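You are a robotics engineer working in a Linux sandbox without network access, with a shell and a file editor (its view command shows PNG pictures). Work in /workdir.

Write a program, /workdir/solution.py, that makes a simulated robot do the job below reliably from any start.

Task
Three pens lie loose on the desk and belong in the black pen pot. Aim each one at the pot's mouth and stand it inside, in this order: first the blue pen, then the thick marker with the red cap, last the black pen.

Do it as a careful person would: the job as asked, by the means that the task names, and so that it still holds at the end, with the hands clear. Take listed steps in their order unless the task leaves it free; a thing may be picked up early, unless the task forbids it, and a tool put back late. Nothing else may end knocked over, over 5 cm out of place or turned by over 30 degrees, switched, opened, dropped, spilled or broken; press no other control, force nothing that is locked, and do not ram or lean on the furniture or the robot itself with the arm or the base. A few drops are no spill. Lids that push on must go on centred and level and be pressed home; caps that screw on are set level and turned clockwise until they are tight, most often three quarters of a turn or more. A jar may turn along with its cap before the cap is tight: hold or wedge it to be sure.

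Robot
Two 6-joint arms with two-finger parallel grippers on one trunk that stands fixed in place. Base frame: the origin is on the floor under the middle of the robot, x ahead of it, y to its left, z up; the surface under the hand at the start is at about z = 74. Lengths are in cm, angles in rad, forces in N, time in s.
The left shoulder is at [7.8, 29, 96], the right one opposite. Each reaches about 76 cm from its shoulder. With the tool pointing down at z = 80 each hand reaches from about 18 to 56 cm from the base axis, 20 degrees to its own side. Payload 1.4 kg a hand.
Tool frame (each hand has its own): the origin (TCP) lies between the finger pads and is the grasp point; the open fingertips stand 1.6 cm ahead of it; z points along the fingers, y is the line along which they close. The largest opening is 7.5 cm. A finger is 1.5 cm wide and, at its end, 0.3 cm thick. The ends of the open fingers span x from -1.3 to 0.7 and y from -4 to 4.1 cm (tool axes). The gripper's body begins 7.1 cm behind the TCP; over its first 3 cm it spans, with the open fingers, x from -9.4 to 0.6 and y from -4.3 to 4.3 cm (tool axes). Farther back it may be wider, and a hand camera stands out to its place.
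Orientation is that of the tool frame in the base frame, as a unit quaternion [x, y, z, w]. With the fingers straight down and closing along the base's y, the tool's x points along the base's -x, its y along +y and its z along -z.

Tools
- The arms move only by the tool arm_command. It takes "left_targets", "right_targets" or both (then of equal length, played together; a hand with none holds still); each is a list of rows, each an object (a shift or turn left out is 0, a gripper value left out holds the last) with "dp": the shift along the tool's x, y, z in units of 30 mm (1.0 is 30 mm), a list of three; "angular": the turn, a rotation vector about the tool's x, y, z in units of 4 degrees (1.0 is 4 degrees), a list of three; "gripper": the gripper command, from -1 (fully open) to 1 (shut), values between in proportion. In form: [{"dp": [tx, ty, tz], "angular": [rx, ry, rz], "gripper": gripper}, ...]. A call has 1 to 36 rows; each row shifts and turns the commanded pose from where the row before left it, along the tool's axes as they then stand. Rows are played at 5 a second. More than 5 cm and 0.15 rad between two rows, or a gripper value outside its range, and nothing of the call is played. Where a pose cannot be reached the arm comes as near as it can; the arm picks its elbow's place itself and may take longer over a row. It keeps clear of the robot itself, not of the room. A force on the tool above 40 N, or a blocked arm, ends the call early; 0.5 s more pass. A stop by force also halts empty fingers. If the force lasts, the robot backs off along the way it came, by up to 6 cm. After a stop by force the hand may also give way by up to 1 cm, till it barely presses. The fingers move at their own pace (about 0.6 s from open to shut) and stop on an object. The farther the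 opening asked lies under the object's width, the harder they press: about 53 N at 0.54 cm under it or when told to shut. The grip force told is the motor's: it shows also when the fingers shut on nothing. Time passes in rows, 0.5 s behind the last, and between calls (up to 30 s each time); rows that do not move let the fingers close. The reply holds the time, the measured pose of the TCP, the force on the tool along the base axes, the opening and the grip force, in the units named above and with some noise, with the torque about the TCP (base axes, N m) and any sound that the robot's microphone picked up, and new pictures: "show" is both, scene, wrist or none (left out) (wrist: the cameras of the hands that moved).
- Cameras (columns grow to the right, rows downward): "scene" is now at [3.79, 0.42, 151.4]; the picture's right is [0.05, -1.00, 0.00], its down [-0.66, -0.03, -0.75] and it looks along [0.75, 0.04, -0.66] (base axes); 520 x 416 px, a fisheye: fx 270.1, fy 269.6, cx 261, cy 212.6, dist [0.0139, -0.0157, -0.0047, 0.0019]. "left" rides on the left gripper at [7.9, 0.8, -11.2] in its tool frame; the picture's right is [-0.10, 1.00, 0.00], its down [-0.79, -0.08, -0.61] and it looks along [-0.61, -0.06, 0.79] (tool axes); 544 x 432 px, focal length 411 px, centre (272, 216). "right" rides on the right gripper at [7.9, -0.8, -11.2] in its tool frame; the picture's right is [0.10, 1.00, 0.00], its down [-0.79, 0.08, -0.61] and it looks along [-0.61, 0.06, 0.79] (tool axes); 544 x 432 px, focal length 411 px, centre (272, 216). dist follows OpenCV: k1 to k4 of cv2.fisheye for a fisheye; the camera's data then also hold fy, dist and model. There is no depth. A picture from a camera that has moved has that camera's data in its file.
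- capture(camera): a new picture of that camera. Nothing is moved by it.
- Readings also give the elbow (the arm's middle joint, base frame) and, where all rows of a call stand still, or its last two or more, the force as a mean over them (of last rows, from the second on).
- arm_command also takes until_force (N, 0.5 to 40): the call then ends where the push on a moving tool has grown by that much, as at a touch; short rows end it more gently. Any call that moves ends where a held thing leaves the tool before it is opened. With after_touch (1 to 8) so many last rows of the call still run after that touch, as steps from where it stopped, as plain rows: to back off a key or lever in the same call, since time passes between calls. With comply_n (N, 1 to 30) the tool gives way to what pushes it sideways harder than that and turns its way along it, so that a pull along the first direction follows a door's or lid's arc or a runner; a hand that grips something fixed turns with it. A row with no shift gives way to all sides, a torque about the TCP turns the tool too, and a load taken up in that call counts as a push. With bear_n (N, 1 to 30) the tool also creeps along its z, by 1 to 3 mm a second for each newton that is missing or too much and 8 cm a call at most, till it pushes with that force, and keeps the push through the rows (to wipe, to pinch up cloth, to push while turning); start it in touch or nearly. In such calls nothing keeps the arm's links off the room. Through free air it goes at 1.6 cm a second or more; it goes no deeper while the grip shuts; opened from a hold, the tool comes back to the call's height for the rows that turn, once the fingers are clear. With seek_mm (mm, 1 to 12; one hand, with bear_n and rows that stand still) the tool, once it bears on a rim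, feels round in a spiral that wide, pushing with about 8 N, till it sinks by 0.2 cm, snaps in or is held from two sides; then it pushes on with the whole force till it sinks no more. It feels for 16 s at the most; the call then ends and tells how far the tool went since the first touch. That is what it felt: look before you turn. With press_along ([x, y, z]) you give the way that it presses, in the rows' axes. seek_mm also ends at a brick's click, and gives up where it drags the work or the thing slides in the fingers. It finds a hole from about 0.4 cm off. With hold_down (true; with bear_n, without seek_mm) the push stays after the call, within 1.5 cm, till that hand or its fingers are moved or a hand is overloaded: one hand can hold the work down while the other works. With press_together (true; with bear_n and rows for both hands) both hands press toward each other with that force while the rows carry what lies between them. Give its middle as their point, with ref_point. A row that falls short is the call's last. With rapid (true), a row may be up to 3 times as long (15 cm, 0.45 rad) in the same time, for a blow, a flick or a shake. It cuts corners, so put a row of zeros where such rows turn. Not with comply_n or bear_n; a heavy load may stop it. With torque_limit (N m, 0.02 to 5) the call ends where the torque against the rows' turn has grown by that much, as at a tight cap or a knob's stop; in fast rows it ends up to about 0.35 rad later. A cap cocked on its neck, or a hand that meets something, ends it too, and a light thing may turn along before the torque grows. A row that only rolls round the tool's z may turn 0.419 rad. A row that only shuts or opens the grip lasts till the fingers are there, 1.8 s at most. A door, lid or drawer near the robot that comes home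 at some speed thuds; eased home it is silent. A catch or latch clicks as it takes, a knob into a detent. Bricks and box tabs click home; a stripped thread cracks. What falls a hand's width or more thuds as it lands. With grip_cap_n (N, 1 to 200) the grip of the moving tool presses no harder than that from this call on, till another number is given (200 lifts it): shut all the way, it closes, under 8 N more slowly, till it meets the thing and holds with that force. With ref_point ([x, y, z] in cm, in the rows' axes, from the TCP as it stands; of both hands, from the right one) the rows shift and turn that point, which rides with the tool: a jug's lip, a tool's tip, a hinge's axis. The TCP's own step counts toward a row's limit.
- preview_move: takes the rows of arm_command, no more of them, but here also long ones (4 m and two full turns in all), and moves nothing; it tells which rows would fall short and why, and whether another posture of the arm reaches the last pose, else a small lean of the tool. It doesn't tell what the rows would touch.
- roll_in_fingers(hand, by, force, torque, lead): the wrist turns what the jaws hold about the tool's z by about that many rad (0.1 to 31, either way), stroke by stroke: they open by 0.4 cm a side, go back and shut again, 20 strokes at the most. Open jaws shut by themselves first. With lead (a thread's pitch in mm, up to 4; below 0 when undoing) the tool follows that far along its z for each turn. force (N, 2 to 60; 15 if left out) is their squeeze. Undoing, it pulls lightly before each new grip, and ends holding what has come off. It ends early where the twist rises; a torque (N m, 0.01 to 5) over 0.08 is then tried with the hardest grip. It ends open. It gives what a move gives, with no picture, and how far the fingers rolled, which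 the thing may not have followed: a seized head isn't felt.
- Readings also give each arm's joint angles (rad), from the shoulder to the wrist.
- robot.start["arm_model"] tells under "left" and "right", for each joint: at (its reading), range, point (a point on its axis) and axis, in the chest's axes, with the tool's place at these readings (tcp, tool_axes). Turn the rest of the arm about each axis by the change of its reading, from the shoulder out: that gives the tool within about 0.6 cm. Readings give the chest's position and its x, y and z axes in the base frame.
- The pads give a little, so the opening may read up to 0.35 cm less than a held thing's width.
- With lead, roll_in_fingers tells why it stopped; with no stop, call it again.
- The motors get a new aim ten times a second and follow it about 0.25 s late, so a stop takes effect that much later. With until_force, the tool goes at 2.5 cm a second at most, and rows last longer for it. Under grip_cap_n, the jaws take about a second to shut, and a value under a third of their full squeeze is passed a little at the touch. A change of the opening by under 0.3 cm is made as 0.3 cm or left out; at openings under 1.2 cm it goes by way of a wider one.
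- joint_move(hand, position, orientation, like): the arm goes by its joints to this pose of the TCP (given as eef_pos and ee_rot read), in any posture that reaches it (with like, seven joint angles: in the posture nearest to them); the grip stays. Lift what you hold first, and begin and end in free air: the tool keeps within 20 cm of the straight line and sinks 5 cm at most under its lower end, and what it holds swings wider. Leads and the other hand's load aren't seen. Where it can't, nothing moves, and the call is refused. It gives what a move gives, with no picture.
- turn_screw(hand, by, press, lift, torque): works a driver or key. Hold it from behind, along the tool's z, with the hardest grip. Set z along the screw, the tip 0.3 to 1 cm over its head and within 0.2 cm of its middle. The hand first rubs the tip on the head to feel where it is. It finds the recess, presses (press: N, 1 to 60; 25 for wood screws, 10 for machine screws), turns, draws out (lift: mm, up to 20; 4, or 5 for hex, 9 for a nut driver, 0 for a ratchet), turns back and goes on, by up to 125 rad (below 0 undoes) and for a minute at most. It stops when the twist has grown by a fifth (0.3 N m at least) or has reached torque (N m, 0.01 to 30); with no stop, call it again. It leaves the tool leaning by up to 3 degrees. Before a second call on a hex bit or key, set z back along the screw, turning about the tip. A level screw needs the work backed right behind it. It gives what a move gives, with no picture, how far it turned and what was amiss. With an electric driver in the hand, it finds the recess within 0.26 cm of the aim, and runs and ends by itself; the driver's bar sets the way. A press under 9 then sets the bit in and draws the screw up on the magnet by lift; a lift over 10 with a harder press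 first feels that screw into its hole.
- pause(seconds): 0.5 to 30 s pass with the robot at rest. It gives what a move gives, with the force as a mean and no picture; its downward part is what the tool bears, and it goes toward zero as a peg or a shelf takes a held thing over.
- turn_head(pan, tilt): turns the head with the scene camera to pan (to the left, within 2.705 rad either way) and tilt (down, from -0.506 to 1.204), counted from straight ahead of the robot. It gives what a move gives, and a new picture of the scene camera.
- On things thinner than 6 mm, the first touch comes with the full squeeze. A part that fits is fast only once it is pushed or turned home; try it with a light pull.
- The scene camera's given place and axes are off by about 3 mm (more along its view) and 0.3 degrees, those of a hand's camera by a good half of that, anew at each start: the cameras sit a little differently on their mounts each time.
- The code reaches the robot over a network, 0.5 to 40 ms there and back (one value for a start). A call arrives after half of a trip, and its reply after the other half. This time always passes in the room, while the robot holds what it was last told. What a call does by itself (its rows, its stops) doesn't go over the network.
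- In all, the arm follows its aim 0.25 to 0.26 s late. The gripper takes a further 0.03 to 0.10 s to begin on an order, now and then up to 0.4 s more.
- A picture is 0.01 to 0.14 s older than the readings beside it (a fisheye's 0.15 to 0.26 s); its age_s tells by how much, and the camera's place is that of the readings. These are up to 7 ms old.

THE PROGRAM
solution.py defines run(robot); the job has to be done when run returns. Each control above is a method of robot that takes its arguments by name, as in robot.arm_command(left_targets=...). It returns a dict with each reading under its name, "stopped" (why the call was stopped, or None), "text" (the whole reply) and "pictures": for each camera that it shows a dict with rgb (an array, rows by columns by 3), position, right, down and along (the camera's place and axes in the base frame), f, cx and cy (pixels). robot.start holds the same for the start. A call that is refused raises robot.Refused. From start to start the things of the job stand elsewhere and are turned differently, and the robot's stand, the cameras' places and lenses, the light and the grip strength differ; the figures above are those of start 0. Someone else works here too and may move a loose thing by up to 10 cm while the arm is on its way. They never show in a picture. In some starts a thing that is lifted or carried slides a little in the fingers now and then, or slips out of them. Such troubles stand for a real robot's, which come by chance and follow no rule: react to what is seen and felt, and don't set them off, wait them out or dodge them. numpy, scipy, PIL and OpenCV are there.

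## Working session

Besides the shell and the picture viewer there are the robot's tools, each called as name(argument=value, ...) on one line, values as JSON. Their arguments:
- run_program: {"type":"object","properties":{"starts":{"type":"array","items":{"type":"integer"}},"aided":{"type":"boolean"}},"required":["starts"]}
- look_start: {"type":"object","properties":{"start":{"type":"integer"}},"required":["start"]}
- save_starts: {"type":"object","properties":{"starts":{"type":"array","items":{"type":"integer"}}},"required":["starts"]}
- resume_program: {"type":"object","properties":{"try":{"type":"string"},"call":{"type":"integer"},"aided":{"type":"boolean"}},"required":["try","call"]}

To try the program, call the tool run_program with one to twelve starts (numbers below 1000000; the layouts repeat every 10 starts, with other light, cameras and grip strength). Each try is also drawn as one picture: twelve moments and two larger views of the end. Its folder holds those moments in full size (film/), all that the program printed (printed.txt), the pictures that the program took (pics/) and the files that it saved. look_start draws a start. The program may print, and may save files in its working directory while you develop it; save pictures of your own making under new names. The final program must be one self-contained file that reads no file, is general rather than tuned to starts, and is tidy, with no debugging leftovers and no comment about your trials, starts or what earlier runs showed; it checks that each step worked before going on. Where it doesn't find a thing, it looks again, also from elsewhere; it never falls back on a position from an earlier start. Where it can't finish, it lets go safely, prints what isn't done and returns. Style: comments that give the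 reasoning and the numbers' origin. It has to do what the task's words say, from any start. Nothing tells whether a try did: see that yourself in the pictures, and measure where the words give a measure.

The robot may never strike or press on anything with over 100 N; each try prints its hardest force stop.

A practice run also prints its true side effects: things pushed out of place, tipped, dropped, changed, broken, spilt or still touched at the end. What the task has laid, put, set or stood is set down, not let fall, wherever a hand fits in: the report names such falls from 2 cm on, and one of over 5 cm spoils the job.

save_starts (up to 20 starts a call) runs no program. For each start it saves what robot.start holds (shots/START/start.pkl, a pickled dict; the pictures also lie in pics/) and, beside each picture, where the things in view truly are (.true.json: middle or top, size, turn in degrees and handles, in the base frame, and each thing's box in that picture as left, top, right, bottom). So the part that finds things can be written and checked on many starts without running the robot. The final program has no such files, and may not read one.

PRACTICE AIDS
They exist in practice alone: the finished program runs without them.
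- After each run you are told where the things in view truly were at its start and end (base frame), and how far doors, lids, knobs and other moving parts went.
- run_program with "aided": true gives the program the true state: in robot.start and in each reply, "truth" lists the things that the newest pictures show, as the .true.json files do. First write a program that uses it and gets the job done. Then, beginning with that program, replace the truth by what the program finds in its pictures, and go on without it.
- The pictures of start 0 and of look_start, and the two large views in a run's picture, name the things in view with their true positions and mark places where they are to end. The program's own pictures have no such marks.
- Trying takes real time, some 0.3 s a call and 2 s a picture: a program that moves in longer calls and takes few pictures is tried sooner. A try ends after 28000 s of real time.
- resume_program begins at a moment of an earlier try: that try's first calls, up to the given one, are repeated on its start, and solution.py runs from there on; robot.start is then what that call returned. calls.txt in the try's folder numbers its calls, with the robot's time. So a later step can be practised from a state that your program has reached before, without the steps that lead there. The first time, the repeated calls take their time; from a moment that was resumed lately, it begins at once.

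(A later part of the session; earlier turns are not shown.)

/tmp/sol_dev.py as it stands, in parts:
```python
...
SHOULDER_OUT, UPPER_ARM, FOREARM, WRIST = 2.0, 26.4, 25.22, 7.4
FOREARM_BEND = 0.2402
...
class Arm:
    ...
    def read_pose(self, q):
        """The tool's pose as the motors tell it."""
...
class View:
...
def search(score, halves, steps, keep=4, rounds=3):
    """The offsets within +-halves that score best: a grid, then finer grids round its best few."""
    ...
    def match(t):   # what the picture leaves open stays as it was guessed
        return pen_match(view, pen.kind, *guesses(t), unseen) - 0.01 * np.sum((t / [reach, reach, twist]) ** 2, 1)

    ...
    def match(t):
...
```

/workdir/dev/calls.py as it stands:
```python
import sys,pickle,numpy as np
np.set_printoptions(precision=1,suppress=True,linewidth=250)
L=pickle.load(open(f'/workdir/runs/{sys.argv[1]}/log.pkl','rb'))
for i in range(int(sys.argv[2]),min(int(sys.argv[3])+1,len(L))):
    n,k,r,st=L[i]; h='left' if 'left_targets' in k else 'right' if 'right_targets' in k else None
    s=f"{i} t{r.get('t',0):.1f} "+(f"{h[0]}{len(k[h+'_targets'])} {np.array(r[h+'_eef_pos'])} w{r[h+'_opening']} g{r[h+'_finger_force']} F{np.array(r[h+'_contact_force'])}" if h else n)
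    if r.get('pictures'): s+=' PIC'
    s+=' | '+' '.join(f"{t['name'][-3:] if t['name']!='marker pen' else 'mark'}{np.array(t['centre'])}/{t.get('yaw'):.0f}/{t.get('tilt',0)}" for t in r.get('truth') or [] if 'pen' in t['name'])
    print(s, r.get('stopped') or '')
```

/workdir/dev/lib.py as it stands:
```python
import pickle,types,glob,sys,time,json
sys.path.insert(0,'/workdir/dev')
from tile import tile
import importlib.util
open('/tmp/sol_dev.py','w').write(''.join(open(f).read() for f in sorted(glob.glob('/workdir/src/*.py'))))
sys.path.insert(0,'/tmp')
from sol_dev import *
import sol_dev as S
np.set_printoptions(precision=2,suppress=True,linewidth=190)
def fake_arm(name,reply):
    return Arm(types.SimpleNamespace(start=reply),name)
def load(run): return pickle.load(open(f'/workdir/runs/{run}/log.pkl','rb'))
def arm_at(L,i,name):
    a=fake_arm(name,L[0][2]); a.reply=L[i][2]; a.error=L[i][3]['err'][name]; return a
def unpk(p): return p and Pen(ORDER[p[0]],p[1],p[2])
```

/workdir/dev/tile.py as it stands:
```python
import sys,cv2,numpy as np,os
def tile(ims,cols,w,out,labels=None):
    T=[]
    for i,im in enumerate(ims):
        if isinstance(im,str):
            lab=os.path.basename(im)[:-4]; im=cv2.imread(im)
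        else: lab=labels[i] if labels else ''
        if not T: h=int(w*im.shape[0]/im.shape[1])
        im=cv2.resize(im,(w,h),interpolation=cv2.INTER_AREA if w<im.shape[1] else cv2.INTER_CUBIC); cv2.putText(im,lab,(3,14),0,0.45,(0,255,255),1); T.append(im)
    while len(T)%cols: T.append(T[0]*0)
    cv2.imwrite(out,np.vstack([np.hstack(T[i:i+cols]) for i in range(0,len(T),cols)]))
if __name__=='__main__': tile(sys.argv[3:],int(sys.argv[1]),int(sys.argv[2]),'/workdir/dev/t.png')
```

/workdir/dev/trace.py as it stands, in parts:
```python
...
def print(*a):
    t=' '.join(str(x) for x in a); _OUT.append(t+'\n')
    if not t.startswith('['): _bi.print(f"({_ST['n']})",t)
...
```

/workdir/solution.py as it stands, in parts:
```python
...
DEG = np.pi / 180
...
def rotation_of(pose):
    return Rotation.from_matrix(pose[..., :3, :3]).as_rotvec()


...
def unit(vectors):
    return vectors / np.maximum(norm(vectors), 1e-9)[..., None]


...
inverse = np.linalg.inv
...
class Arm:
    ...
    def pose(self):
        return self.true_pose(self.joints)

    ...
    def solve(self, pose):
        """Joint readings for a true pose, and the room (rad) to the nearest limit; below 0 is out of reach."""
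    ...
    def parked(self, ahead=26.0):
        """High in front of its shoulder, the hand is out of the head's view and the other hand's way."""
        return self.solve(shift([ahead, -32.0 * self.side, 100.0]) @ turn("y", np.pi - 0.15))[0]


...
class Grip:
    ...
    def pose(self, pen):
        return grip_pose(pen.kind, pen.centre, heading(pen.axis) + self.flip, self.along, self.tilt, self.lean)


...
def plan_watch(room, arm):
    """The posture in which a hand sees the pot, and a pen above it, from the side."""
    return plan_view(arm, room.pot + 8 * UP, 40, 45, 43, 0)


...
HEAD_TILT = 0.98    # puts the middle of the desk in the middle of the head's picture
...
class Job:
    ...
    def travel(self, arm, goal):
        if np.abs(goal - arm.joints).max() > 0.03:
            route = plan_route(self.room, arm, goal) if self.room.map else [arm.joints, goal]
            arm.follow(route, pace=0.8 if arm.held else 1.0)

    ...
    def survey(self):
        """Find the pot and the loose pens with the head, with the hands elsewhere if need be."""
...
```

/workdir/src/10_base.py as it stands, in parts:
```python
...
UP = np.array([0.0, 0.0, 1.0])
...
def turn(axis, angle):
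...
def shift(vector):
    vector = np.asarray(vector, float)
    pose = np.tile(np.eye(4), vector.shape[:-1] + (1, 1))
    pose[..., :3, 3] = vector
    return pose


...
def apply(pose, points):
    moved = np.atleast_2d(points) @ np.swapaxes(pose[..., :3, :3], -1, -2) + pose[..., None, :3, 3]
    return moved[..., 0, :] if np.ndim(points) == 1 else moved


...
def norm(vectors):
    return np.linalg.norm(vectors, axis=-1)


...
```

```bash
cd /workdir; python3 dev/calls.py 009_start42 66 80 | cut -c1-210; grep "^\[\(6[0-9]\|7[0-9]\) " runs/009_start42/trace.txt | cut -c1-200;  python3 dev/calls.py 009_start49 156 170 | cut -c1-210; grep "^\[\(15[0-9]\|16[0-5]\) " runs/009_start49/trace.txt | cut -c1-200
```

```text
66 t110.5 r1 [40.7 -5.1 76.6] w2.97 g0.1 F[-1.1  0.5  2.9] | pen[42.9 -6.7 74.5]/138/0 pot[54.   0.  78.9]/-90/0 mark[ 58.5 -13.5  74.9]/-90/0 pen[50.5 13.5 74.5]/-90/0 
67 t111.2 r1 [40.7 -5.2 76.2] w2.97 g0.0 F[0.2 0.3 2.1] | pen[42.9 -6.7 74.5]/138/0 pot[54.   0.  78.9]/-90/0 mark[ 58.5 -13.5  74.9]/-90/0 pen[50.5 13.5 74.5]/-90/0 
68 t111.9 r1 [40.6 -5.3 75.9] w2.97 g0.0 F[0.5 0.4 1.9] | pen[42.9 -6.7 74.5]/138/0 pot[54.   0.  78.9]/-90/0 mark[ 58.5 -13.5  74.9]/-90/0 pen[50.5 13.5 74.5]/-90/0 
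69 t112.6 r1 [40.6 -5.3 75.8] w2.97 g0.2 F[-2.6 -1.8  4.7] | pen[42.9 -6.7 74.5]/138/0 pot[54.   0.  78.9]/-90/0 mark[ 58.5 -13.5  74.9]/-90/0 pen[50.5 13.5 74.5]/-90/0 
70 t113.3 r1 [40.7 -5.3 75.8] w2.97 g0.2 F[-1.5 -0.3  5.5] | pen[42.9 -6.7 74.5]/138/0 pot[54.   0.  78.9]/-90/0 mark[ 58.5 -13.5  74.9]/-90/0 pen[50.5 13.5 74.5]/-90/0 
71 t115.1 r1 [40.6 -5.4 75.8] w0.84 g38.4 F[-5.  -2.9  5.7] | pen[42.8 -7.  74.5]/139/0 pot[54.   0.  78.9]/-90/0 mark[ 58.5 -13.5  74.9]/-90/0 pen[50.5 13.5 74.5]/-90/0 
72 t116.8 r6 [40.1 -6.2 78.9] w0.84 g38.8 F[ 0.9  0.2 -1.4] | pen[42.2 -7.8 77.5]/139/2 pot[54.   0.  78.9]/-90/0 mark[ 58.5 -13.5  74.9]/-90/0 pen[50.5 13.5 74.5]/-90/0 
73 t118.9 r29 [39.  -6.9 90.9] w0.84 g38.2 F[-0.1 -0.3 -2.7] | pen[40.9 -8.3 89.4]/134/3 pot[54.   0.  78.9]/-90/0 mark[ 58.5 -13.5  74.9]/-90/0 pen[50.5 13.5 74.5]/-90/0 
74 t122.1 l13 [25.7 31.5 99.8] w7.5 g0.0 F[ 2.  -0.1  1.5] | pen[40.9 -8.3 89.4]/134/3 pot[54.   0.  78.9]/-90/0 mark[ 58.5 -13.5  74.9]/-90/0 pen[50.5 13.5 74.5]/-90/0 
75 t0.0 capture PIC | pen[40.9 -8.3 89.4]/134/3 pot[54.   0.  78.9]/-90/0 mark[ 58.5 -13.5  74.9]/-90/0 pen[50.5 13.5 74.5]/-90/0 
76 t124.7 r8 [36.5 -2.2 81.8] w0.84 g38.6 F[ 0.4 -1.5  1.6] | pen[38.5 -3.6 80.2]/138/2 pot[54.   0.  78.9]/-90/0 mark[ 58.5 -13.5  74.9]/-90/0 pen[50.5 13.5 74.5]/-90/0 
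77 t126.4 r6 [36.1 -2.5 77.1] w0.84 g38.5 F[ 0.4 -0.3  1.9] | pen[38.2 -4.  75.5]/139/1 pot[54.   0.  78.9]/-90/0 mark[ 58.5 -13.5  74.9]/-90/0 pen[50.5 13.5 74.5]/-90/0 
78 t127.1 r1 [36.1 -2.5 76.8] w0.84 g38.6 F[ 0.6 -0.6  0.8] | pen[38.2 -4.  75.1]/139/1 pot[54.   0.  78.9]/-90/0 mark[ 58.5 -13.5  74.9]/-90/0 pen[50.5 13.5 74.5]/-90/0 
79 t127.8 r1 [36.1 -2.4 76.5] w0.84 g38.4 F[-0.2 -1.1  1.8] | pen[38.2 -4.  74.9]/139/1 pot[54.   0.  78.9]/-90/0 mark[ 58.5 -13.5  74.9]/-90/0 pen[50.5 13.5 74.5]/-90/0 
80 t128.5 r1 [36.1 -2.4 76.1] w0.84 g38.4 F[ 0.2 -0.6  2.3] | pen[38.2 -4.  74.5]/139/1 pot[54.   0.  78.9]/-90/0 mark[ 58.5 -13.5  74.9]/-90/0 pen[50.5 13.5 74.5]/-90/0 
[60 t103] plan_grip  -> <grip right flip3 al-4.4 t15 l0 c0.03> 
[70 t113] feel_way right@[40.31 -4.   75.8 ] w2.97 -> -0.08 
[72 t117] pick  ->  right@[39.68 -5.03 78.73] w0.84 <blue  [4.16 0.   2.38] [-0.97 -0.   -0.26] s0.72>
[72 t117] plan_entry right@[39.68 -5.03 78.73] w0.84 -> <entry [54.48 -0.45 74.3 ] b54 l8 c0.10> 
[73 t119] TEXT ['right hand out of reach, approached as far as the arm can: row 7 (row 7: the arm would meet the other arm; short by 0.6 cm and 0.052 rad)']
[75 t122] find_pot  -> [ 87.95 -32.85  74.  ] 0.26 
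[75 t122] plan_entry right@[38.37 -5.82 90.89] w0.84 -> <entry [54.08 -0.05 74.3 ] b54 l8 c0.03> 
[75 t122] plan_entry left@[26.23 31.89 99.93] w7.5 -> <entry [54.08 -0.05 74.3 ] b-54 l8 c0.03> 
[75 t122] plan_lay_down right@[38.37 -5.82 90.89] w0.84 -> [35.45 -1.02 75.73] 
156 t246.2 r1 [41.3  0.3 87.3] w0.0 g23.3 F[ 4.8  2.6 -0.5] | pen[55.5  2.1 81. ]/61/76 pot[54.3  0.2 78.9]/-90/0 mark[37.7  2.7 74.8]/-47/36 pen[47.9 12.7 74.5]/-92/0 
157 t249.8 r15 [ 26.1 -31.8 101.3] w0.0 g22.6 F[3.1 1.4 2.4] | pen[55.5  2.1 81. ]/61/76 pot[54.3  0.2 78.9]/-90/0 mark[37.7  2.7 74.8]/-47/36 pen[47.9 12.7 74.5]/-92/0 
158 t250.9 r1 [ 26.  -32.  101.3] w7.5 g0.1 F[1.3 0.7 0.5] | pen[55.5  2.1 81. ]/61/76 pot[54.3  0.2 78.9]/-90/0 mark[37.7  2.7 74.8]/-47/36 pen[47.9 12.7 74.5]/-92/0 
159 t254.1 l13 [25.9 31.1 99.9] w7.5 g0.1 F[ 2.9 -0.7  1.2] | pen[55.5  2.1 81. ]/61/76 pot[54.3  0.2 78.9]/-90/0 mark[37.7  2.7 74.8]/-47/36 pen[47.9 12.7 74.5]/-92/0 
160 t0.0 capture PIC | pen[55.5  2.1 81. ]/61/76 pot[54.3  0.2 78.9]/-90/0 mark[37.7  2.7 74.8]/-47/36 pen[47.9 12.7 74.5]/-92/0 
161 t258.8 l13 [ 42.9  16.8 103.4] w7.5 g0.1 F[-5.8  1.5 -3.6] | pen[55.5  2.1 81. ]/61/76 pot[54.3  0.2 78.9]/-90/0 mark[37.7  2.7 74.8]/-47/36 pen[47.9 12.7 74.5]/-92/0 
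162 t259.5 l1 [ 42.9  16.8 103.4] w7.5 g0.1 F[-4.1  1.6 -2.7] PIC | pen[55.5  2.1 81. ]/61/76 pot[54.3  0.2 78.9]/-90/0 mark[37.7  2.7 74.8]/-47/36 pen[47.9 12.7 74.5]/-92/0 
163 t263.8 r23 [37.5 -7.1 91.5] w7.5 g0.1 F[-1.5 -2.2  0.2] | pen[55.5  2.1 81. ]/61/76 pot[54.3  0.2 78.9]/-90/0 mark[37.7  2.7 74.8]/-47/36 pen[47.9 12.7 74.5]/-92/0 
164 t268.0 r18 [ 26.9 -31.9 101. ] w7.5 g0.1 F[2.2 0.5 1.6] | pen[55.5  2.1 81. ]/61/76 pot[54.3  0.2 78.9]/-90/0 mark[37.7  2.7 74.8]/-47/36 pen[47.9 12.7 74.5]/-92/0 
165 t271.2 l13 [25.9 31.1 99.9] w7.5 g0.1 F[ 3.4 -0.4  2.2] | pen[55.5  2.1 81. ]/61/76 pot[54.3  0.2 78.9]/-90/0 mark[37.7  2.7 74.8]/-47/36 pen[47.9 12.7 74.5]/-92/0 
166 t0.0 capture PIC | pen[55.5  2.1 81. ]/61/76 pot[54.3  0.2 78.9]/-90/0 mark[37.7  2.7 74.8]/-47/36 pen[47.9 12.7 74.5]/-92/0 
167 t276.0 l13 [ 43.1  16.9 103.5] w7.5 g0.0 F[-4.3  2.7 -2.8] | pen[55.5  2.1 81. ]/61/76 pot[54.3  0.2 78.9]/-90/0 mark[37.7  2.7 74.8]/-47/36 pen[47.9 12.7 74.5]/-92/0 
168 t276.8 l1 [ 43.1  16.9 103.5] w7.5 g0.1 F[-3.8  2.4 -2.4] PIC | pen[55.5  2.1 81. ]/61/76 pot[54.3  0.2 78.9]/-90/0 mark[37.7  2.7 74.8]/-47/36 pen[47.9 12.7 74.5]/-92/0 
169 t281.1 r23 [38.3 -7.2 91.6] w7.5 g0.0 F[2.9 1.9 1.4] | pen[55.5  2.1 81. ]/61/76 pot[54.3  0.2 78.9]/-90/0 mark[37.7  2.7 74.8]/-47/36 pen[47.9 12.7 74.5]/-92/0 
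170 t285.1 r17 [ 26.5 -32.  101. ] w7.5 g0.0 F[2.9 0.4 1.6] | pen[55.5  2.1 81. ]/61/76 pot[54.3  0.2 78.9]/-90/0 mark[37.7  2.7 74.8]/-47/36 pen[47.9 12.7 74.5]/-92/0 
[151 t238] feel_way right@[41.77 -0.03 75.69] w3.69 -> 0.04 
[153 t241] pick  ->  right@[40.81 -0.72 78.75] w1.94 <marke [4.49 0.   2.06] [-0.97 -0.   -0.26] s0.76>
[153 t241] plan_entry right@[40.81 -0.72 78.75] w1.94 -> <entry [56.33 -0.25 74.3 ] b47 l-2 c2.34> 
[155 t244] TEXT ['heard: thud']
[160 t254] find_pot  -> [54.73  0.17 74.  ] 0.54 
[160 t254] find_pen  -> <blue  [48.45 12.94 74.5 ] [0.03 1.   0.  ] s0.39> 
[160 t254] find_pen  -> <marke [38.27  2.76 74.9 ] [ 0.68 -0.73  0.  ] s0.79> 
[160 t254] find_pen  -> <black [48.45 12.94 74.5 ] [0.03 1.   0.  ] s0.91> 
[160 t254] plan_entry right@[ 25.99 -31.82 100.29] w7.5 -> <entry [56.33 -0.23 74.3 ] b47 l-2 c2.28> 
[160 t254] plan_entry left@[ 26.45  31.89 100.02] w7.5 -> <entry [52.73  0.98 74.3 ] b-46 l8 c1.78> 
[160 t254] plan_grip  -> <grip right flip0 al-4.8 t15 l5 c0.29> 
[160 t254] plan_grip  -> <grip left flip3 al0.0 t-5 l0 c0.16> 
[162 t260] find_pot  -> [54.73  0.15 74.  ] 0.54 
[162 t260] sight_pot  -> [ -1.59 -12.78  46.56] 0.53 
[162 t260] sight left@[ 43.31  16.5  103.93] w7.5 ->   [ 0.47 -0.04  0.13 -4.39  1.16 -0.32 -1.27  0.38  0.18]
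[163 t264] TEXT ['right hand out of reach, approached as far as the arm can: row 16 (row 16: the arm would meet the other arm; short by 0.9 cm and 0.035 rad)']
```

```bash
cd /workdir; grep -h "TEXT" runs/00[4-9]_*/trace.txt | sed 's/^\[[0-9]* t[0-9]*\] //; s/[0-9.]\+/N/g' | sort | uniq -c | sort -rn; grep -c "other arm" runs/00[4-9]_*/trace.txt | grep -v ":0"; cat > dev/e27.py <<'E'
from lib import *
def skeleton(a,q):
    q=np.moveaxis(q,-1,0)
    s=shift(a.shoulder)@turn('z',a.side*q[0])@shift([SHOULDER_OUT,0,0])
    e=s@turn('y',q[1])@shift(UPPER_ARM*UP); w=e@turn('y',q[2]-FOREARM_BEND)@shift(FOREARM*UP); w2=w@turn('y',q[3]+FOREARM_BEND)@shift(WRIST*UP)
    t=a.read_pose(np.moveaxis(q,0,-1))
    return dict(sh=s[:3,3],el=e[:3,3],w1=w[:3,3],w2=w2[:3,3],body=apply(t,np.array([-4.4,0,-7.])),tip=t[:3,3],cam=(t@a.mount)[:3,3])
SEG=[('sh','el'),('el','w1'),('w1','w2'),('w2','body'),('body','tip'),('cam','cam')]
def near(L,i):
    A=[fake_arm(n,L[0][2]) for n in('right','left')]
    for a in A: a.reply=L[i][2]
    S=[skeleton(a,a.joints) for a in A]; out=[]
    for s in SEG:
        for t in SEG:
            d=norm(np.linspace(S[0][s[0]],S[0][s[1]],20)[:,None]-np.linspace(S[1][t[0]],S[1][t[1]],20)).min()
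            out.append((round(float(d),1),'-'.join(s),'-'.join(t)))
    return S,sorted(out)[:5]
if __name__=='__main__':
  for r,i in(('009_start41',156),('009_start41',160),('009_start42',73),('009_start49',163),('009_start49',169)):
    S,o=near(load(r),i); print(r,i,o)
    for s in S: print('   ',{k:v.round(0).tolist() for k,v in s.items()})
  for r in sorted(glob.glob('runs/008_*')):
    L=load(r[5:]); print(r,min((near(L,i)[1][0],i) for i in range(1,len(L)) if 'left_joint angles' in L[i][2]))
E
python3 dev/e27.py; grep -l preview -r runs/*/calls.txt dev/*.py src_v1 2>/dev/null
```

```text
     19 TEXT ['right hand out of reach, approached as far as the arm can: row N (row N: the arm would meet the other arm; short by N cm and N rad)']
     17 TEXT ['left hand out of reach, approached as far as the arm can: row N (row N: the arm would meet the other arm; short by N cm and N rad)']
     14 TEXT ['heard: thud']
      4 TEXT ['stopped in row N (right hand): the held thing left the tool; the commanded pose is now the measured one']
      3 TEXT ['stopped in row N (left hand): the held thing left the tool; the commanded pose is now the measured one']
      1 TEXT ['the right forearm leant on something, up to N N']
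      1 TEXT ['heard: thud', 'stopped in row N (right hand): the held thing left the tool; the commanded pose is now the measured one']
runs/009_start41/trace.txt:19
runs/009_start42/trace.txt:1
runs/009_start49/trace.txt:16
009_start41 156 [(15.9, 'w2-body', 'body-tip'), (16.0, 'body-tip', 'body-tip'), (17.0, 'cam-cam', 'body-tip'), (17.1, 'w1-w2', 'body-tip'), (17.6, 'w1-w2', 'w2-body')]
    {'sh': [7.0, -28.0, 96.0], 'el': [18.0, -14.0, 115.0], 'w1': [33.0, 6.0, 110.0], 'w2': [34.0, 8.0, 103.0], 'body': [37.0, 9.0, 94.0], 'tip': [42.0, 6.0, 88.0], 'cam': [44.0, -0.0, 100.0]}
    {'sh': [8.0, 29.0, 96.0], 'el': [21.0, 25.0, 119.0], 'w1': [44.0, 17.0, 125.0], 'w2': [47.0, 16.0, 118.0], 'body': [50.0, 14.0, 109.0], 'tip': [49.0, 16.0, 101.0], 'cam': [42.0, 25.0, 108.0]}
009_start41 160 [(15.9, 'w2-body', 'body-tip'), (16.1, 'body-tip', 'body-tip'), (17.0, 'cam-cam', 'body-tip'), (17.1, 'w1-w2', 'body-tip'), (17.6, 'w1-w2', 'w2-body')]
    {'sh': [7.0, -28.0, 96.0], 'el': [18.0, -14.0, 115.0], 'w1': [33.0, 6.0, 110.0], 'w2': [34.0, 8.0, 103.0], 'body': [37.0, 9.0, 94.0], 'tip': [42.0, 6.0, 88.0], 'cam': [44.0, -0.0, 100.0]}
    {'sh': [8.0, 29.0, 96.0], 'el': [21.0, 25.0, 119.0], 'w1': [44.0, 17.0, 125.0], 'w2': [47.0, 16.0, 118.0], 'body': [50.0, 14.0, 109.0], 'tip': [49.0, 16.0, 101.0], 'cam': [42.0, 25.0, 108.0]}
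009_start42 73 [(16.8, 'el-w1', 'body-tip'), (16.8, 'el-w1', 'w2-body'), (16.8, 'w1-w2', 'body-tip'), (16.8, 'w1-w2', 'w2-body'), (18.0, 'w2-body', 'body-tip')]
    {'sh': [7.0, -29.0, 96.0], 'el': [17.0, -18.0, 118.0], 'w1': [34.0, -0.0, 113.0], 'w2': [33.0, -0.0, 106.0], 'body': [35.0, -2.0, 97.0], 'tip': [39.0, -7.0, 91.0], 'cam': [43.0, -9.0, 104.0]}
    {'sh': [8.0, 29.0, 96.0], 'el': [17.0, 26.0, 121.0], 'w1': [39.0, 16.0, 128.0], 'w2': [41.0, 15.0, 121.0], 'body': [43.0, 14.0, 112.0], 'tip': [43.0, 16.0, 104.0], 'cam': [38.0, 25.0, 113.0]}
009_start49 163 [(17.8, 'w1-w2', 'body-tip'), (17.8, 'w1-w2', 'w2-body'), (18.1, 'el-w1', 'w2-body'), (18.2, 'el-w1', 'body-tip'), (18.2, 'w2-body', 'body-tip')]
    {'sh': [7.0, -29.0, 96.0], 'el': [17.0, -19.0, 119.0], 'w1': [34.0, -1.0, 114.0], 'w2': [34.0, -1.0, 107.0], 'body': [36.0, -2.0, 98.0], 'tip': [37.0, -7.0, 92.0], 'cam': [37.0, -13.0, 104.0]}
    {'sh': [8.0, 29.0, 96.0], 'el': [18.0, 25.0, 120.0], 'w1': [40.0, 16.0, 128.0], 'w2': [42.0, 16.0, 121.0], 'body': [43.0, 14.0, 111.0], 'tip': [43.0, 17.0, 103.0], 'cam': [38.0, 26.0, 113.0]}
009_start49 169 [(17.9, 'w1-w2', 'body-tip'), (17.9, 'w1-w2', 'w2-body'), (18.2, 'el-w1', 'w2-body'), (18.2, 'w2-body', 'body-tip'), (18.2, 'w2-body', 'w2-body')]
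    {'sh': [7.0, -29.0, 96.0], 'el': [17.0, -19.0, 119.0], 'w1': [34.0, -1.0, 115.0], 'w2': [35.0, -1.0, 107.0], 'body': [37.0, -2.0, 98.0], 'tip': [38.0, -7.0, 92.0], 'cam': [37.0, -14.0, 104.0]}
    {'sh': [8.0, 29.0, 96.0], 'el': [18.0, 25.0, 120.0], 'w1': [40.0, 16.0, 128.0], 'w2': [42.0, 16.0, 121.0], 'body': [44.0, 14.0, 111.0], 'tip': [43.0, 17.0, 104.0], 'cam': [38.0, 26.0, 113.0]}
runs/008_start30 ((17.3, 'body-tip', 'body-tip'), 150)
runs/008_start31 ((13.9, 'cam-cam', 'body-tip'), 146)
runs/008_start32 ((17.4, 'body-tip', 'body-tip'), 213)
runs/008_start33 ((16.8, 'body-tip', 'body-tip'), 119)
runs/008_start34 ((17.1, 'w2-body', 'body-tip'), 98)
runs/008_start35 ((16.5, 'body-tip', 'body-tip'), 147)
runs/008_start36 ((16.6, 'body-tip', 'body-tip'), 39)
runs/008_start37 ((16.8, 'body-tip', 'body-tip'), 73)
runs/008_start38 ((15.7, 'body-tip', 'body-tip'), 42)
runs/008_start39 ((17.4, 'cam-cam', 'body-tip'), 131)
runs/002_start0/calls.txt
dev/x1.py
```

View /workdir/runs/009_start41/film.png

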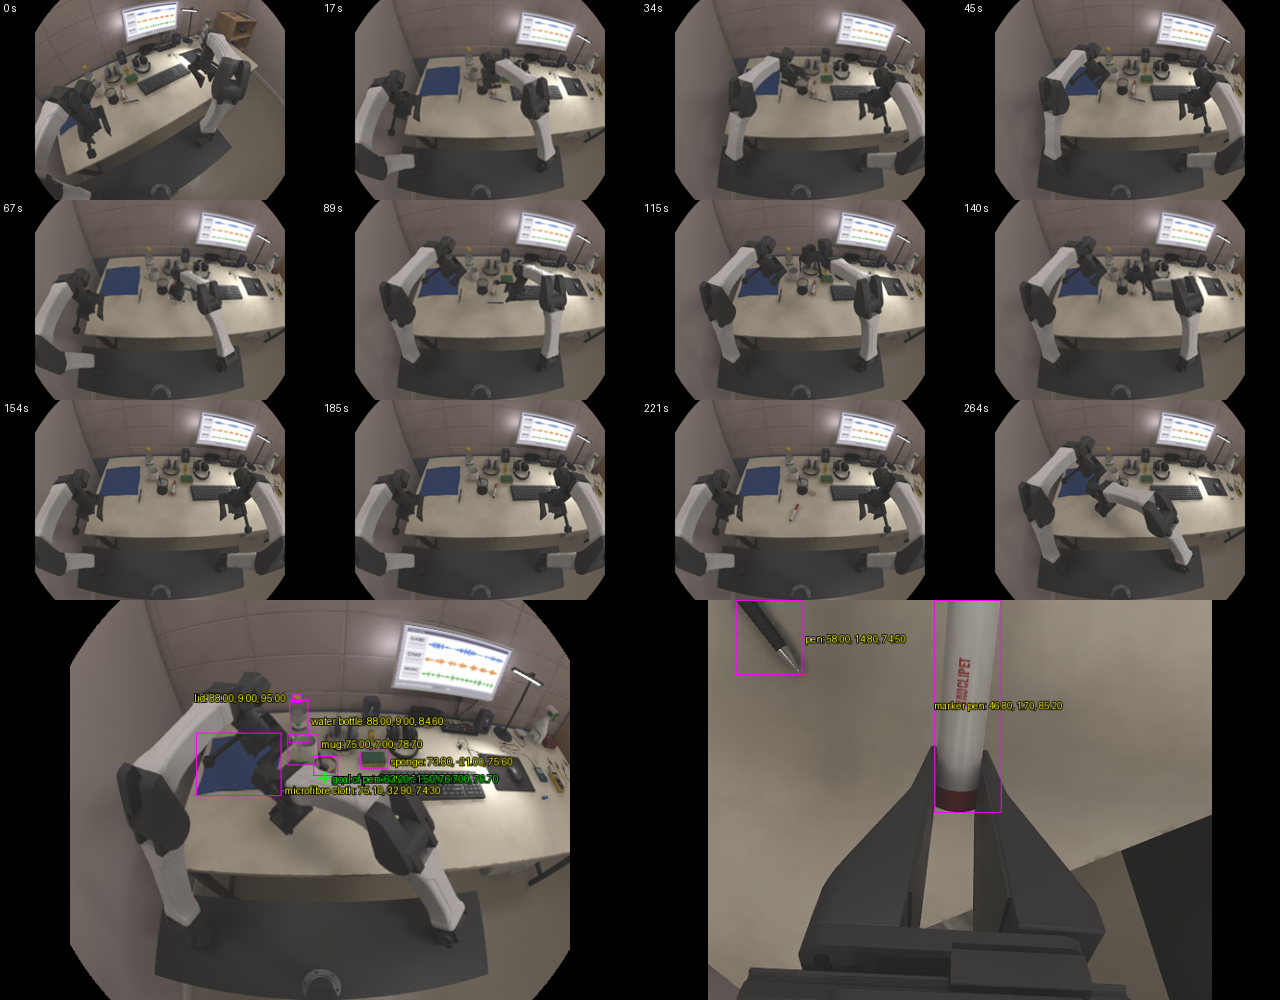

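```bash
cd /workdir; grep -B4 -A4 "leant" runs/00[4-9]_*/trace.txt | cut -c1-220; grep -n -B2 -A6 preview dev/x1.py; grep -n -i -A6 "preview\|would" runs/002_start0/printed.txt | head -40
```

```text
runs/008_start31/trace.txt-[148] refine <marke [41.66  4.59 74.9 ] [ 0.95 -0.31  0.  ] s0.58> moved [-0.5  -0.11  0.  ] 0.0 deg
runs/008_start31/trace.txt-[155 t242] feel_way right@[37.12  6.27 76.62] w3.96 -> -0.82 
runs/008_start31/trace.txt-[157 t246] pick  ->  right@[36.35  5.47 78.99] w1.61 <marke [4.5  0.   2.14] [0.97 0.   0.26] s0.58>
runs/008_start31/trace.txt-[157 t246] plan_entry right@[36.35  5.47 78.99] w1.61 -> <entry [62.45 -3.62 74.3 ] b49 l8 c0.78> 
runs/008_start31/trace.txt:[158 t253] TEXT ['the right forearm leant on something, up to 7 N']
runs/008_start31/trace.txt-[159 t254] sight_pot  -> [ -3.46 -13.74  45.51] 0.57 
runs/008_start31/trace.txt-[159 t254] find_held  -> <marke [ 5.96 -0.06  3.22] [0.96 0.   0.29] s0.57> was <marke [4.5  0.   2.14] [0.97 0.   0.26] s0.58>| est [65.1  -0.64 95.64] tilt 83 true-est [ 0.4   0.34 -0.44] yaw
runs/008_start31/trace.txt-[159 t254] plan_entry right@[ 64.68  -0.99 102.39] w1.61 -> <entry [62.37 -3.62 74.3 ] b41 l8 c0.54> 
runs/008_start31/trace.txt-[163 t258] sight_pot  -> [ -3.38 -13.75  45.54] 0.58 
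21-        d.lin(h,[0,0,0],2,'still')
22-        d.lin(h,[0,0,8],4,'up')
23:        print(robot.preview_move(right_targets=[{'dp':[0,0,0]}]))
24-    finally: d.save()
```

```bash
cd /workdir; cat src/*.py > solution.py; cat >> solution.py <<'E'

import pickle
def run(robot):
    J=Job(robot); robot.turn_head(pan=0.0,tilt=HEAD_TILT); J.survey()
    R,L=J.arms; rng=np.random.default_rng(0); out=[]
    def rows(aims):
        aims=np.array([R.aim,*aims]); steps=inverse(aims[:-1])@aims[1:]
        return [{"dp":(s[:3,3]/3).tolist(),"angular":(rotation_of(s)/(4*DEG)).tolist()} for s in steps]
    for goal,n in ((plan_watch(J.room,L),160),(L.parked(),60)):
        J.travel(L,goal); tgt=L.pose[:3,3]; k=0
        while k<n:
            rot=turn('z',rng.uniform(-2,2.6))@turn('y',rng.uniform(1.5,3.6))@turn('x',rng.uniform(-.3,.3))
            end=tgt+rng.uniform([-10,-8,-22],[10,3,8]); d=unit(np.array([rng.uniform(-.5,.8),-1,rng.uniform(-.6,.1)]))
            P=shift(end+np.linspace(26,0,28)[:,None]*d)@rot
            q,s=R.solve(P); 
            if (s[:22]<0.05).any(): continue
            P=P[:np.argmax(np.r_[s,-1]<0.05)]
            pre=R.read_pose(np.linspace(R.joints,q[0],8)[1:-1])
            try: r=robot.preview_move(right_targets=rows([*pre,*P]))
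            except robot.Refused as e: print(e); k+=1; continue
            if k<3: print(r)
            out.append((L.joints,q[:len(P)],r['text'])); k+=1
    pickle.dump(out,open('prev.pkl','wb'))
E
python3 -c "import solution"
```

```text
(no output)
```

run_program(starts=[2], aided=true)

```text
start 2: the program ran to its end; ended at 22 s after 226 calls; force stops 0; side effects: none; picture: runs/010_start2/film.png
truly, at the start (base frame, cm): pen middle [47.5, -9.6, 74.5], turned 157.0 degrees; pen pot middle [54.0, 0.0, 78.9], turned -90.0 degrees; marker pen middle [58.5, -13.5, 74.9], turned -90.0 degrees; pen middle [50.5, 13.5, 74.5], turned -90.0 degrees; keyboard middle [56.5, -45.0, 75.3], turned -88.0 degrees
truly, at the end (base frame, cm): pen middle [47.5, -9.6, 74.5], turned 157.0 degrees; pen pot middle [54.0, 0.0, 78.9], turned -90.0 degrees; marker pen middle [58.5, -13.5, 74.9], turned -90.0 degrees; pen middle [50.5, 13.5, 74.5], turned -90.0 degrees; keyboard middle [56.5, -45.0, 75.3], turned -88.0 degrees
5.3], 'size': [44.0, 13.5, 2.6], 'yaw': -88.0, 'tilt': 0, 'foot_top_z': [74.0, 76.6]}, {'name': 'water bottle', 'centre': [83.0, 9.0, 84.6], 'size': [6.4, 6.4, 21.3], 'yaw': -90.0, 'tilt': 0, 'foot_top_z': [74.0, 95.3]}], 'pictures': {}}
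{'stopped': None, 'text': 'every row is in reach', 'every row is in reach': '', 'truth': [{'name': 'pen', 'centre': [47.5, -9.6, 74.5], 'size': [14.2, 1.2, 1.0], 'yaw': 157.0, 'tilt': 0, 'foot_top_z': [74.0, 75.0]}, {'name': 'pen pot', 'centre': [54.0, 0.0, 78.9], 'size': [8.0, 8.0, 9.8], 'yaw': -90.0, 'tilt': 0, 'foot_top_z': [74.0, 83.8]}, {'name': 'marker pen', 'centre': [58.5, -13.5, 74.9], 'size': [13.5, 2.0, 1.8], 'yaw': -90.0, 'tilt': 0, 'foot_top_z': [74.0, 75.8]}, {'name': 'pen', 'centre': [50.5, 13.5, 74.5], 'size': [14.2, 1.2, 1.0], 'yaw': -90.0, 'tilt': 0, 'foot_top_z': [74.0, 75.0]}, {'name': 'keyboard', 'centre': [56.5, -45.0, 75.3], 'size': [44.0, 13.5, 2.6], 'yaw': -88.0, 'tilt': 0, 'foot_top_z': [74.0, 76.6]}], 'pictures': {}}
{'stopped': None, 'text': 'every row is in reach', 'every row is in reach': '', 'truth': [{'name': 'pen', 'centre': [47.5, -9.6, 74.5], 'size': [14.2, 1.2, 1.0], 'yaw': 157.0, 'tilt': 0, 'foot_top_z': [74.0, 75.0]}, {'name': 'pen pot', 'centre': [54.0, 0.0, 78.9], 'size': [8.0, 8.0, 9.8], 'yaw': -90.0, 'tilt': 0, 'foot_top_z': [74.0, 83.8]}, {'name': 'marker pen', 'centre': [58.5, -13.5, 74.9], 'size': [13.5, 2.0, 1.8], 'yaw': -90.0, 'tilt': 0, 'foot_top_z': [74.0, 75.8]}, {'name': 'pen', 'centre': [50.5, 13.5, 74.5], 'size': [14.2, 1.2, 1.0], 'yaw': -90.0, 'tilt': 0, 'foot_top_z': [74.0, 75.0]}, {'name': 'keyboard', 'centre': [56.5, -45.0, 75.3], 'size': [44.0, 13.5, 2.6], 'yaw': -88.0, 'tilt': 0, 'foot_top_z': [74.0, 76.6]}], 'pictures': {}}
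{'stopped': None, 'text': 'every row is in reach', 'every row is in reach': '', 'truth': [{'name': 'pen', 'centre': [47.5, -9.6, 74.5], 'size': [14.2, 1.2, 1.0], 'yaw': 157.0, 'tilt': 0, 'foot_top_z': [74.0, 75.0]}, {'name': 'pen pot', 'centre': [54.0, 0.0, 78.9], 'size': [8.0, 8.0, 9.8], 'yaw': -90.0, 'tilt': 0, 'foot_top_z': [74.0, 83.8]}, {'name': 'marker pen', 'centre': [58.5, -13.5, 74.9], 'size': [13.5, 2.0, 1.8], 'yaw': -90.0, 'tilt': 0, 'foot_top_z': [74.0, 75.8]}, {'name': 'pen', 'centre': [50.5, 13.5, 74.5], 'size': [14.2, 1.2, 1.0], 'yaw': -90.0, 'tilt': 0, 'foot_top_z': [74.0, 75.0]}, {'name': 'keyboard', 'centre': [56.5, -45.0, 75.3], 'size': [44.0, 13.5, 2.6], 'yaw': -88.0, 'tilt': 0, 'foot_top_z': [74.0, 76.6]}], 'pictures': {}}
```

```bash
cd /workdir; cat > dev/e28.py <<'E'
from e27 import *
import re
D=pickle.load(open('runs/010_start2/prev.pkl','rb')); L0=load('009_start42')
R,Lf=[fake_arm(n,L0[0][2]) for n in('right','left')]
print(*[d[2][:300] for d in D if 'every' not in d[2]][:4],sep='\n')
def dist(ql,qr):
    S=[skeleton(R,qr),skeleton(Lf,ql)]
    return min((round(float(norm(np.linspace(S[0][s[0]],S[0][s[1]],20)[:,None]-np.linspace(S[1][t[0]],S[1][t[1]],20)).min()),1),'-'.join(s),'-'.join(t)) for s in SEG for t in SEG)
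hit=[];free=[]
for ql,q,t in D:
    m=re.search(r'row (\d+)[^:]*: the arm would meet the other',t)
    if m:
        k=int(re.findall(r'(\d+)',t[:m.end()])[0])-7
        if k>0: hit.append((ql,q[k],q[k-1]))
    elif 'every' in t: free.append((ql,q[-1]))
print(len(hit),len(free))
H=sorted(dist(a,b) for a,b,_ in hit)
import collections
G=collections.defaultdict(list)
for h in H: G[h[1:]].append(h[0])
for k,v in G.items(): print(k,v)
print(sorted(dist(a,b) for a,b in free)[:15])
pickle.dump((hit,free),open('dev/guard.pkl','wb'))
E
python3 dev/e28.py
```

```text
right hand would fall short: row 32, 33, 34 (row 32: the arm would meet the other arm; short by 0.6 cm and 0.0 rad; no clear posture reaches the last pose from here; it does with the tool turned by [0.244, -0.105, -0.035] rad about the base axes)
right hand would fall short: row 32, 33, 34 (row 32: the arm would meet the other arm; short by 0.4 cm and 0.0 rad; no clear posture reaches the last pose from here; it does with the tool turned by [0.192, -0.087, 0.157] rad about the base axes)
right hand would fall short: row 26, 27, 28, 29, 30, 31, 32, 33, 34 (row 26: the arm would meet the other arm; short by 0.7 cm and 0.0 rad; no clear posture reaches the last pose from here; it does with the tool turned by [-0.017, -0.192, -0.175] rad about the base axes)
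right hand would fall short: row 33, 34 (row 33: the arm would meet the other arm; short by 1.1 cm and 0.0 rad; no clear posture reaches the last pose from here; it does with the tool turned by [0.175, -0.052, 0.192] rad about the base axes)
61 144
('body-tip', 'body-tip') [1.6, 3.2, 3.3, 3.3, 3.5, 3.6, 3.7, 3.7, 3.9, 4.6, 5.0, 5.2, 6.0, 6.2, 6.2, 6.3, 6.3, 6.5, 7.0, 7.1, 7.3, 7.7, 8.5, 8.5, 9.3, 9.3, 10.7, 10.9, 11.1, 12.0, 12.1, 12.5, 12.8, 13.5, 14.2]
('w2-body', 'body-tip') [5.9, 7.4, 10.4, 10.9, 11.1, 11.7, 12.1, 12.8, 13.0, 13.2, 13.6, 14.0, 17.2]
('w2-body', 'sh-el') [6.2, 9.4]
('body-tip', 'w2-body') [7.4, 8.4]
('body-tip', 'sh-el') [8.8]
('w1-w2', 'body-tip') [9.7, 10.6, 11.6, 12.9, 17.5]
('el-w1', 'body-tip') [12.1, 12.2]
('cam-cam', 'body-tip') [13.2]
[(0.2, 'body-tip', 'body-tip'), (1.2, 'body-tip', 'body-tip'), (1.9, 'body-tip', 'body-tip'), (2.1, 'body-tip', 'body-tip'), (2.5, 'body-tip', 'body-tip'), (2.5, 'body-tip', 'body-tip'), (2.8, 'body-tip', 'body-tip'), (2.9, 'body-tip', 'body-tip'), (3.1, 'body-tip', 'body-tip'), (3.1, 'body-tip', 'body-tip'), (3.1, 'body-tip', 'body-tip'), (3.3, 'body-tip', 'body-tip'), (3.4, 'body-tip', 'body-tip'), (3.5, 'body-tip', 'body-tip'), (3.8, 'body-tip', 'body-tip')]
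```

```bash
cd /workdir; cat > dev/e29.py <<'E'
from e27 import *
hit,free=pickle.load(open('dev/guard.pkl','rb')); L0=load('009_start42')
R,Lf=[fake_arm(n,L0[0][2]) for n in('right','left')]
for r,i in(('009_start41',156),('009_start42',73),('009_start49',163)):
    x=load(r)[i][2]; q=[np.delete(x[n+'_joint angles'],2) for n in('left','right')]; hit.append((q[0],q[1],q[1]))
def pre(a,q): return skeleton(a,q),a.read_pose(q)
H=[(pre(Lf,a),pre(R,(b+c)/2)) for a,b,c in hit]; F=[(pre(Lf,a),pre(R,b)) for a,b in free]
def sph(X,p):
    s,t=X; ru,rf,rw,rb,rr,rc,y,z,x=p
    P=[np.c_[np.linspace(s[a],s[b],n),np.full(n,r)] for a,b,n,r in(('sh','el',8,ru),('el','w1',8,rf),('w1','w2',3,rw),('w2','body',4,rb),('cam','cam',1,rc))]
    P.append(np.c_[apply(t,np.array([[x,k*y,z] for k in np.linspace(-1,1,7)])),np.full(7,rr)])
    return np.concatenate(P)
def gap(X,p):
    a,b=sph(X[0],p),sph(X[1],p); return (norm(a[:,None,:3]-b[:,:3])-a[:,None,3]-b[:,3]).min()
def res(p): return np.r_[[gap(X,p) for X in H],np.minimum([gap(X,p) for X in F],0)]
for p0 in([4,5,5,4,4,2,9,-9,-4.4],[4,5,5,4,8,2,1,-9,-4.4],[4,4,4,3,3,2,11,-7,-4.4]):
    r=least_squares(res,p0,loss='soft_l1'); print(r.x,r.cost); print(np.sort(r.fun[:len(H)]),r.fun[len(H)-3:len(H)],np.sort(r.fun[len(H):])[:8])
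E
python3 dev/e29.py
```

```text
[  3.37 -17.35   6.84 -12.06  -2.06   3.42  11.5   -0.76  -8.78] 52.43921609629226
[-3.71 -3.31 -2.82 -2.19 -1.67 -1.52 -1.52 -1.16 -1.07 -0.97 -0.81 -0.74 -0.71 -0.63 -0.54 -0.51 -0.35 -0.27 -0.25 -0.19 -0.1  -0.09 -0.08 -0.07 -0.    0.01  0.03  0.04  0.1   0.12  0.15
  0.19  0.2   0.29  0.35  0.36  0.37  0.62  0.8   0.85  0.87  0.9   0.9   0.94  0.98  1.    1.03  1.04  1.16  1.16  1.19  1.31  1.34  1.34  1.43  1.44  1.5   1.57  2.5   2.94  3.09  3.12
  3.44  6.27] [3.09 0.1  0.87] [-3.59 -2.98 -2.   -1.8  -1.64 -1.63 -1.13 -0.99]
[  1.77   0.05   8.36   3.66   3.37   1.28  -1.25 -11.49  -4.16] 151.16790769984652
[-4.14 -3.27 -3.24 -3.05 -2.65 -2.36 -2.21 -2.08 -1.88 -1.88 -1.7  -1.66 -1.53 -0.9  -0.8  -0.68 -0.64 -0.61 -0.26 -0.18 -0.12 -0.09  0.21  0.22  0.49  0.54  0.7   0.72  0.88  0.9   0.9
  0.98  1.44  1.64  1.81  1.88  1.9   2.02  2.43  2.45  2.65  2.76  2.92  3.06  3.5   3.51  3.64  3.78  3.84  3.92  3.93  4.12  4.15  4.39  4.46  4.65  4.86  4.89  5.23  5.62  5.73  6.18
  6.42  6.93] [1.64 2.02 2.65] [-4.32 -3.99 -3.76 -3.57 -3.25 -3.07 -3.   -2.93]
[  2.48   3.78   6.94   0.76   0.66 -56.16   7.82  -1.51  -5.21] 58.79414742970456
[-3.42 -2.72 -2.57 -2.54 -1.48 -1.44 -1.21 -1.19 -1.15 -1.04 -0.89 -0.85 -0.72 -0.63 -0.61 -0.55 -0.54 -0.48 -0.34 -0.33 -0.31 -0.24 -0.16 -0.12 -0.1  -0.08 -0.05 -0.    0.38  0.43  0.43
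  0.44  0.53  0.61  0.61  0.67  0.68  0.76  0.85  0.95  0.96  1.12  1.13  1.22  1.28  1.37  1.43  1.52  1.53  1.56  1.58  1.72  1.81  1.95  2.31  2.32  2.44  2.58  2.64  2.94  3.21  3.31
  3.88  4.59] [3.88 2.32 2.94] [-3.51 -3.34 -1.68 -1.45 -1.24 -1.2  -1.17 -1.16]
```

```bash
cd /workdir; cat dev/e23.py; cat > dev/e30.py <<'E'
from e27 import *
import re
for r in sorted(glob.glob('runs/00[89]_*')):
    L=load(r[5:]); C=[int(re.match(r'\[(\d+)',l)[1]) for l in open(r+'/trace.txt') if '] find_held' in l]
    N=[near(L,i)[1] for i in C]
    print(r,min(n[0] for n in N),min([x for n in N for x in n if x[1][0] in 'we' or x[2][0] in 'we'] or [0]))
E
python3 dev/e30.py
```

```text
# replay find_held sequences
from lib import *
import re
from multiprocessing import Pool
def one(run):
    L=load(run[5:]); out=[]; held=None
    for line in open(run+'/trace.txt'):
        m=re.match(r'\[(\d+) t\d+\] (\w+) (\w*)',line)
        if not m: continue
        n=int(m[1])
        if m[2]=='sight': nb,other=n,m[3]
        if m[2]=='pick': held=None
        if m[2]=='find_held':
            name='left' if other=='right' else 'right'
            st=L[n][3]; first=held is None
            if first: held=unpk(st['held'][name])
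            o=arm_at(L,n,other); views=[View(L[n][2]['pictures']['scene']),o.view()]
            o.reply=L[nb][2]; bef=[View(L[nb][2]['pictures']['scene']),o.view()]
            a=arm_at(L,n,name); t0=time.time()
            new=find_held([a.blank(v) for v in views],bef,a.pose,held); dt=time.time()-t0
            jump=foot_of(new,np.eye(4))-foot_of(held,np.eye(4)); held=new
            T=L[n][2].get('truth'); e=np.zeros(3)
            if T:
                p=held.moved(a.pose); pot=[t for t in T if t['name']=='pen pot'][0]
                t=min([t for t in T if t['name'] in('pen','marker pen')],key=lambda t:norm(t['centre']-p.centre))
                e=t['centre']-p.centre-np.r_[(pot['centre']-st['pot'])[:2],0]
            out.append((run[9:],n,held.kind.name[:5],first,held.score,e,jump,dt))
    return out
if __name__=='__main__':
    R=sum(Pool(2).map(one,sorted(glob.glob(f'runs/{sys.argv[1]}_*'))),[])
    for r in R:
        if r[4]<0.35 or norm(r[5][:2])>0.8 or (not r[3] and norm(r[6][1:])>0.8): print(*r[:4],'%.2f'%r[4],r[5],r[6])
    print(len(R),'err',np.percentile([norm(r[5][:2]) for r in R],[50,90,100]),'z',np.percentile([r[5][2] for r in R],[0,10,50,90,100]),'jump',np.percentile([norm(r[6][1:]) for r in R if not r[3]],[50,90,100]),'dt',np.mean([r[7] for r in R]))
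runs/008_start30 (17.3, 'body-tip', 'body-tip') (17.3, 'body-tip', 'w2-body')
runs/008_start31 (18.9, 'body-tip', 'body-tip') (18.9, 'body-tip', 'w2-body')
runs/008_start32 (17.4, 'body-tip', 'body-tip') (17.4, 'w2-body', 'body-tip')
runs/008_start33 (16.8, 'body-tip', 'body-tip') (16.8, 'w2-body', 'body-tip')
runs/008_start34 (18.8, 'body-tip', 'body-tip') (18.9, 'body-tip', 'w2-body')
runs/008_start35 (16.5, 'body-tip', 'body-tip') (16.5, 'w2-body', 'body-tip')
runs/008_start36 (16.6, 'body-tip', 'body-tip') (16.7, 'body-tip', 'w2-body')
runs/008_start37 (17.0, 'body-tip', 'body-tip') (17.8, 'body-tip', 'w2-body')
runs/008_start38 (15.8, 'body-tip', 'body-tip') (16.2, 'body-tip', 'w2-body')
runs/008_start39 (17.7, 'body-tip', 'body-tip') (17.7, 'body-tip', 'w2-body')
runs/009_start40 (20.9, 'body-tip', 'body-tip') (21.2, 'body-tip', 'w2-body')
runs/009_start41 (19.5, 'body-tip', 'body-tip') (19.5, 'body-tip', 'w2-body')
runs/009_start42 (19.4, 'body-tip', 'body-tip') (19.5, 'body-tip', 'w2-body')
runs/009_start43 (19.6, 'body-tip', 'body-tip') (19.7, 'w2-body', 'body-tip')
runs/009_start44 (17.8, 'body-tip', 'body-tip') (18.0, 'w2-body', 'body-tip')
runs/009_start45 (16.8, 'body-tip', 'body-tip') (17.8, 'body-tip', 'w2-body')
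runs/009_start46 (20.7, 'body-tip', 'body-tip') (20.7, 'body-tip', 'w2-body')
runs/009_start47 (17.0, 'body-tip', 'body-tip') (17.4, 'body-tip', 'w2-body')
runs/009_start48 (15.7, 'body-tip', 'body-tip') (16.4, 'body-tip', 'w2-body')
runs/009_start49 (17.0, 'body-tip', 'body-tip') (17.0, 'body-tip', 'w2-body')
```

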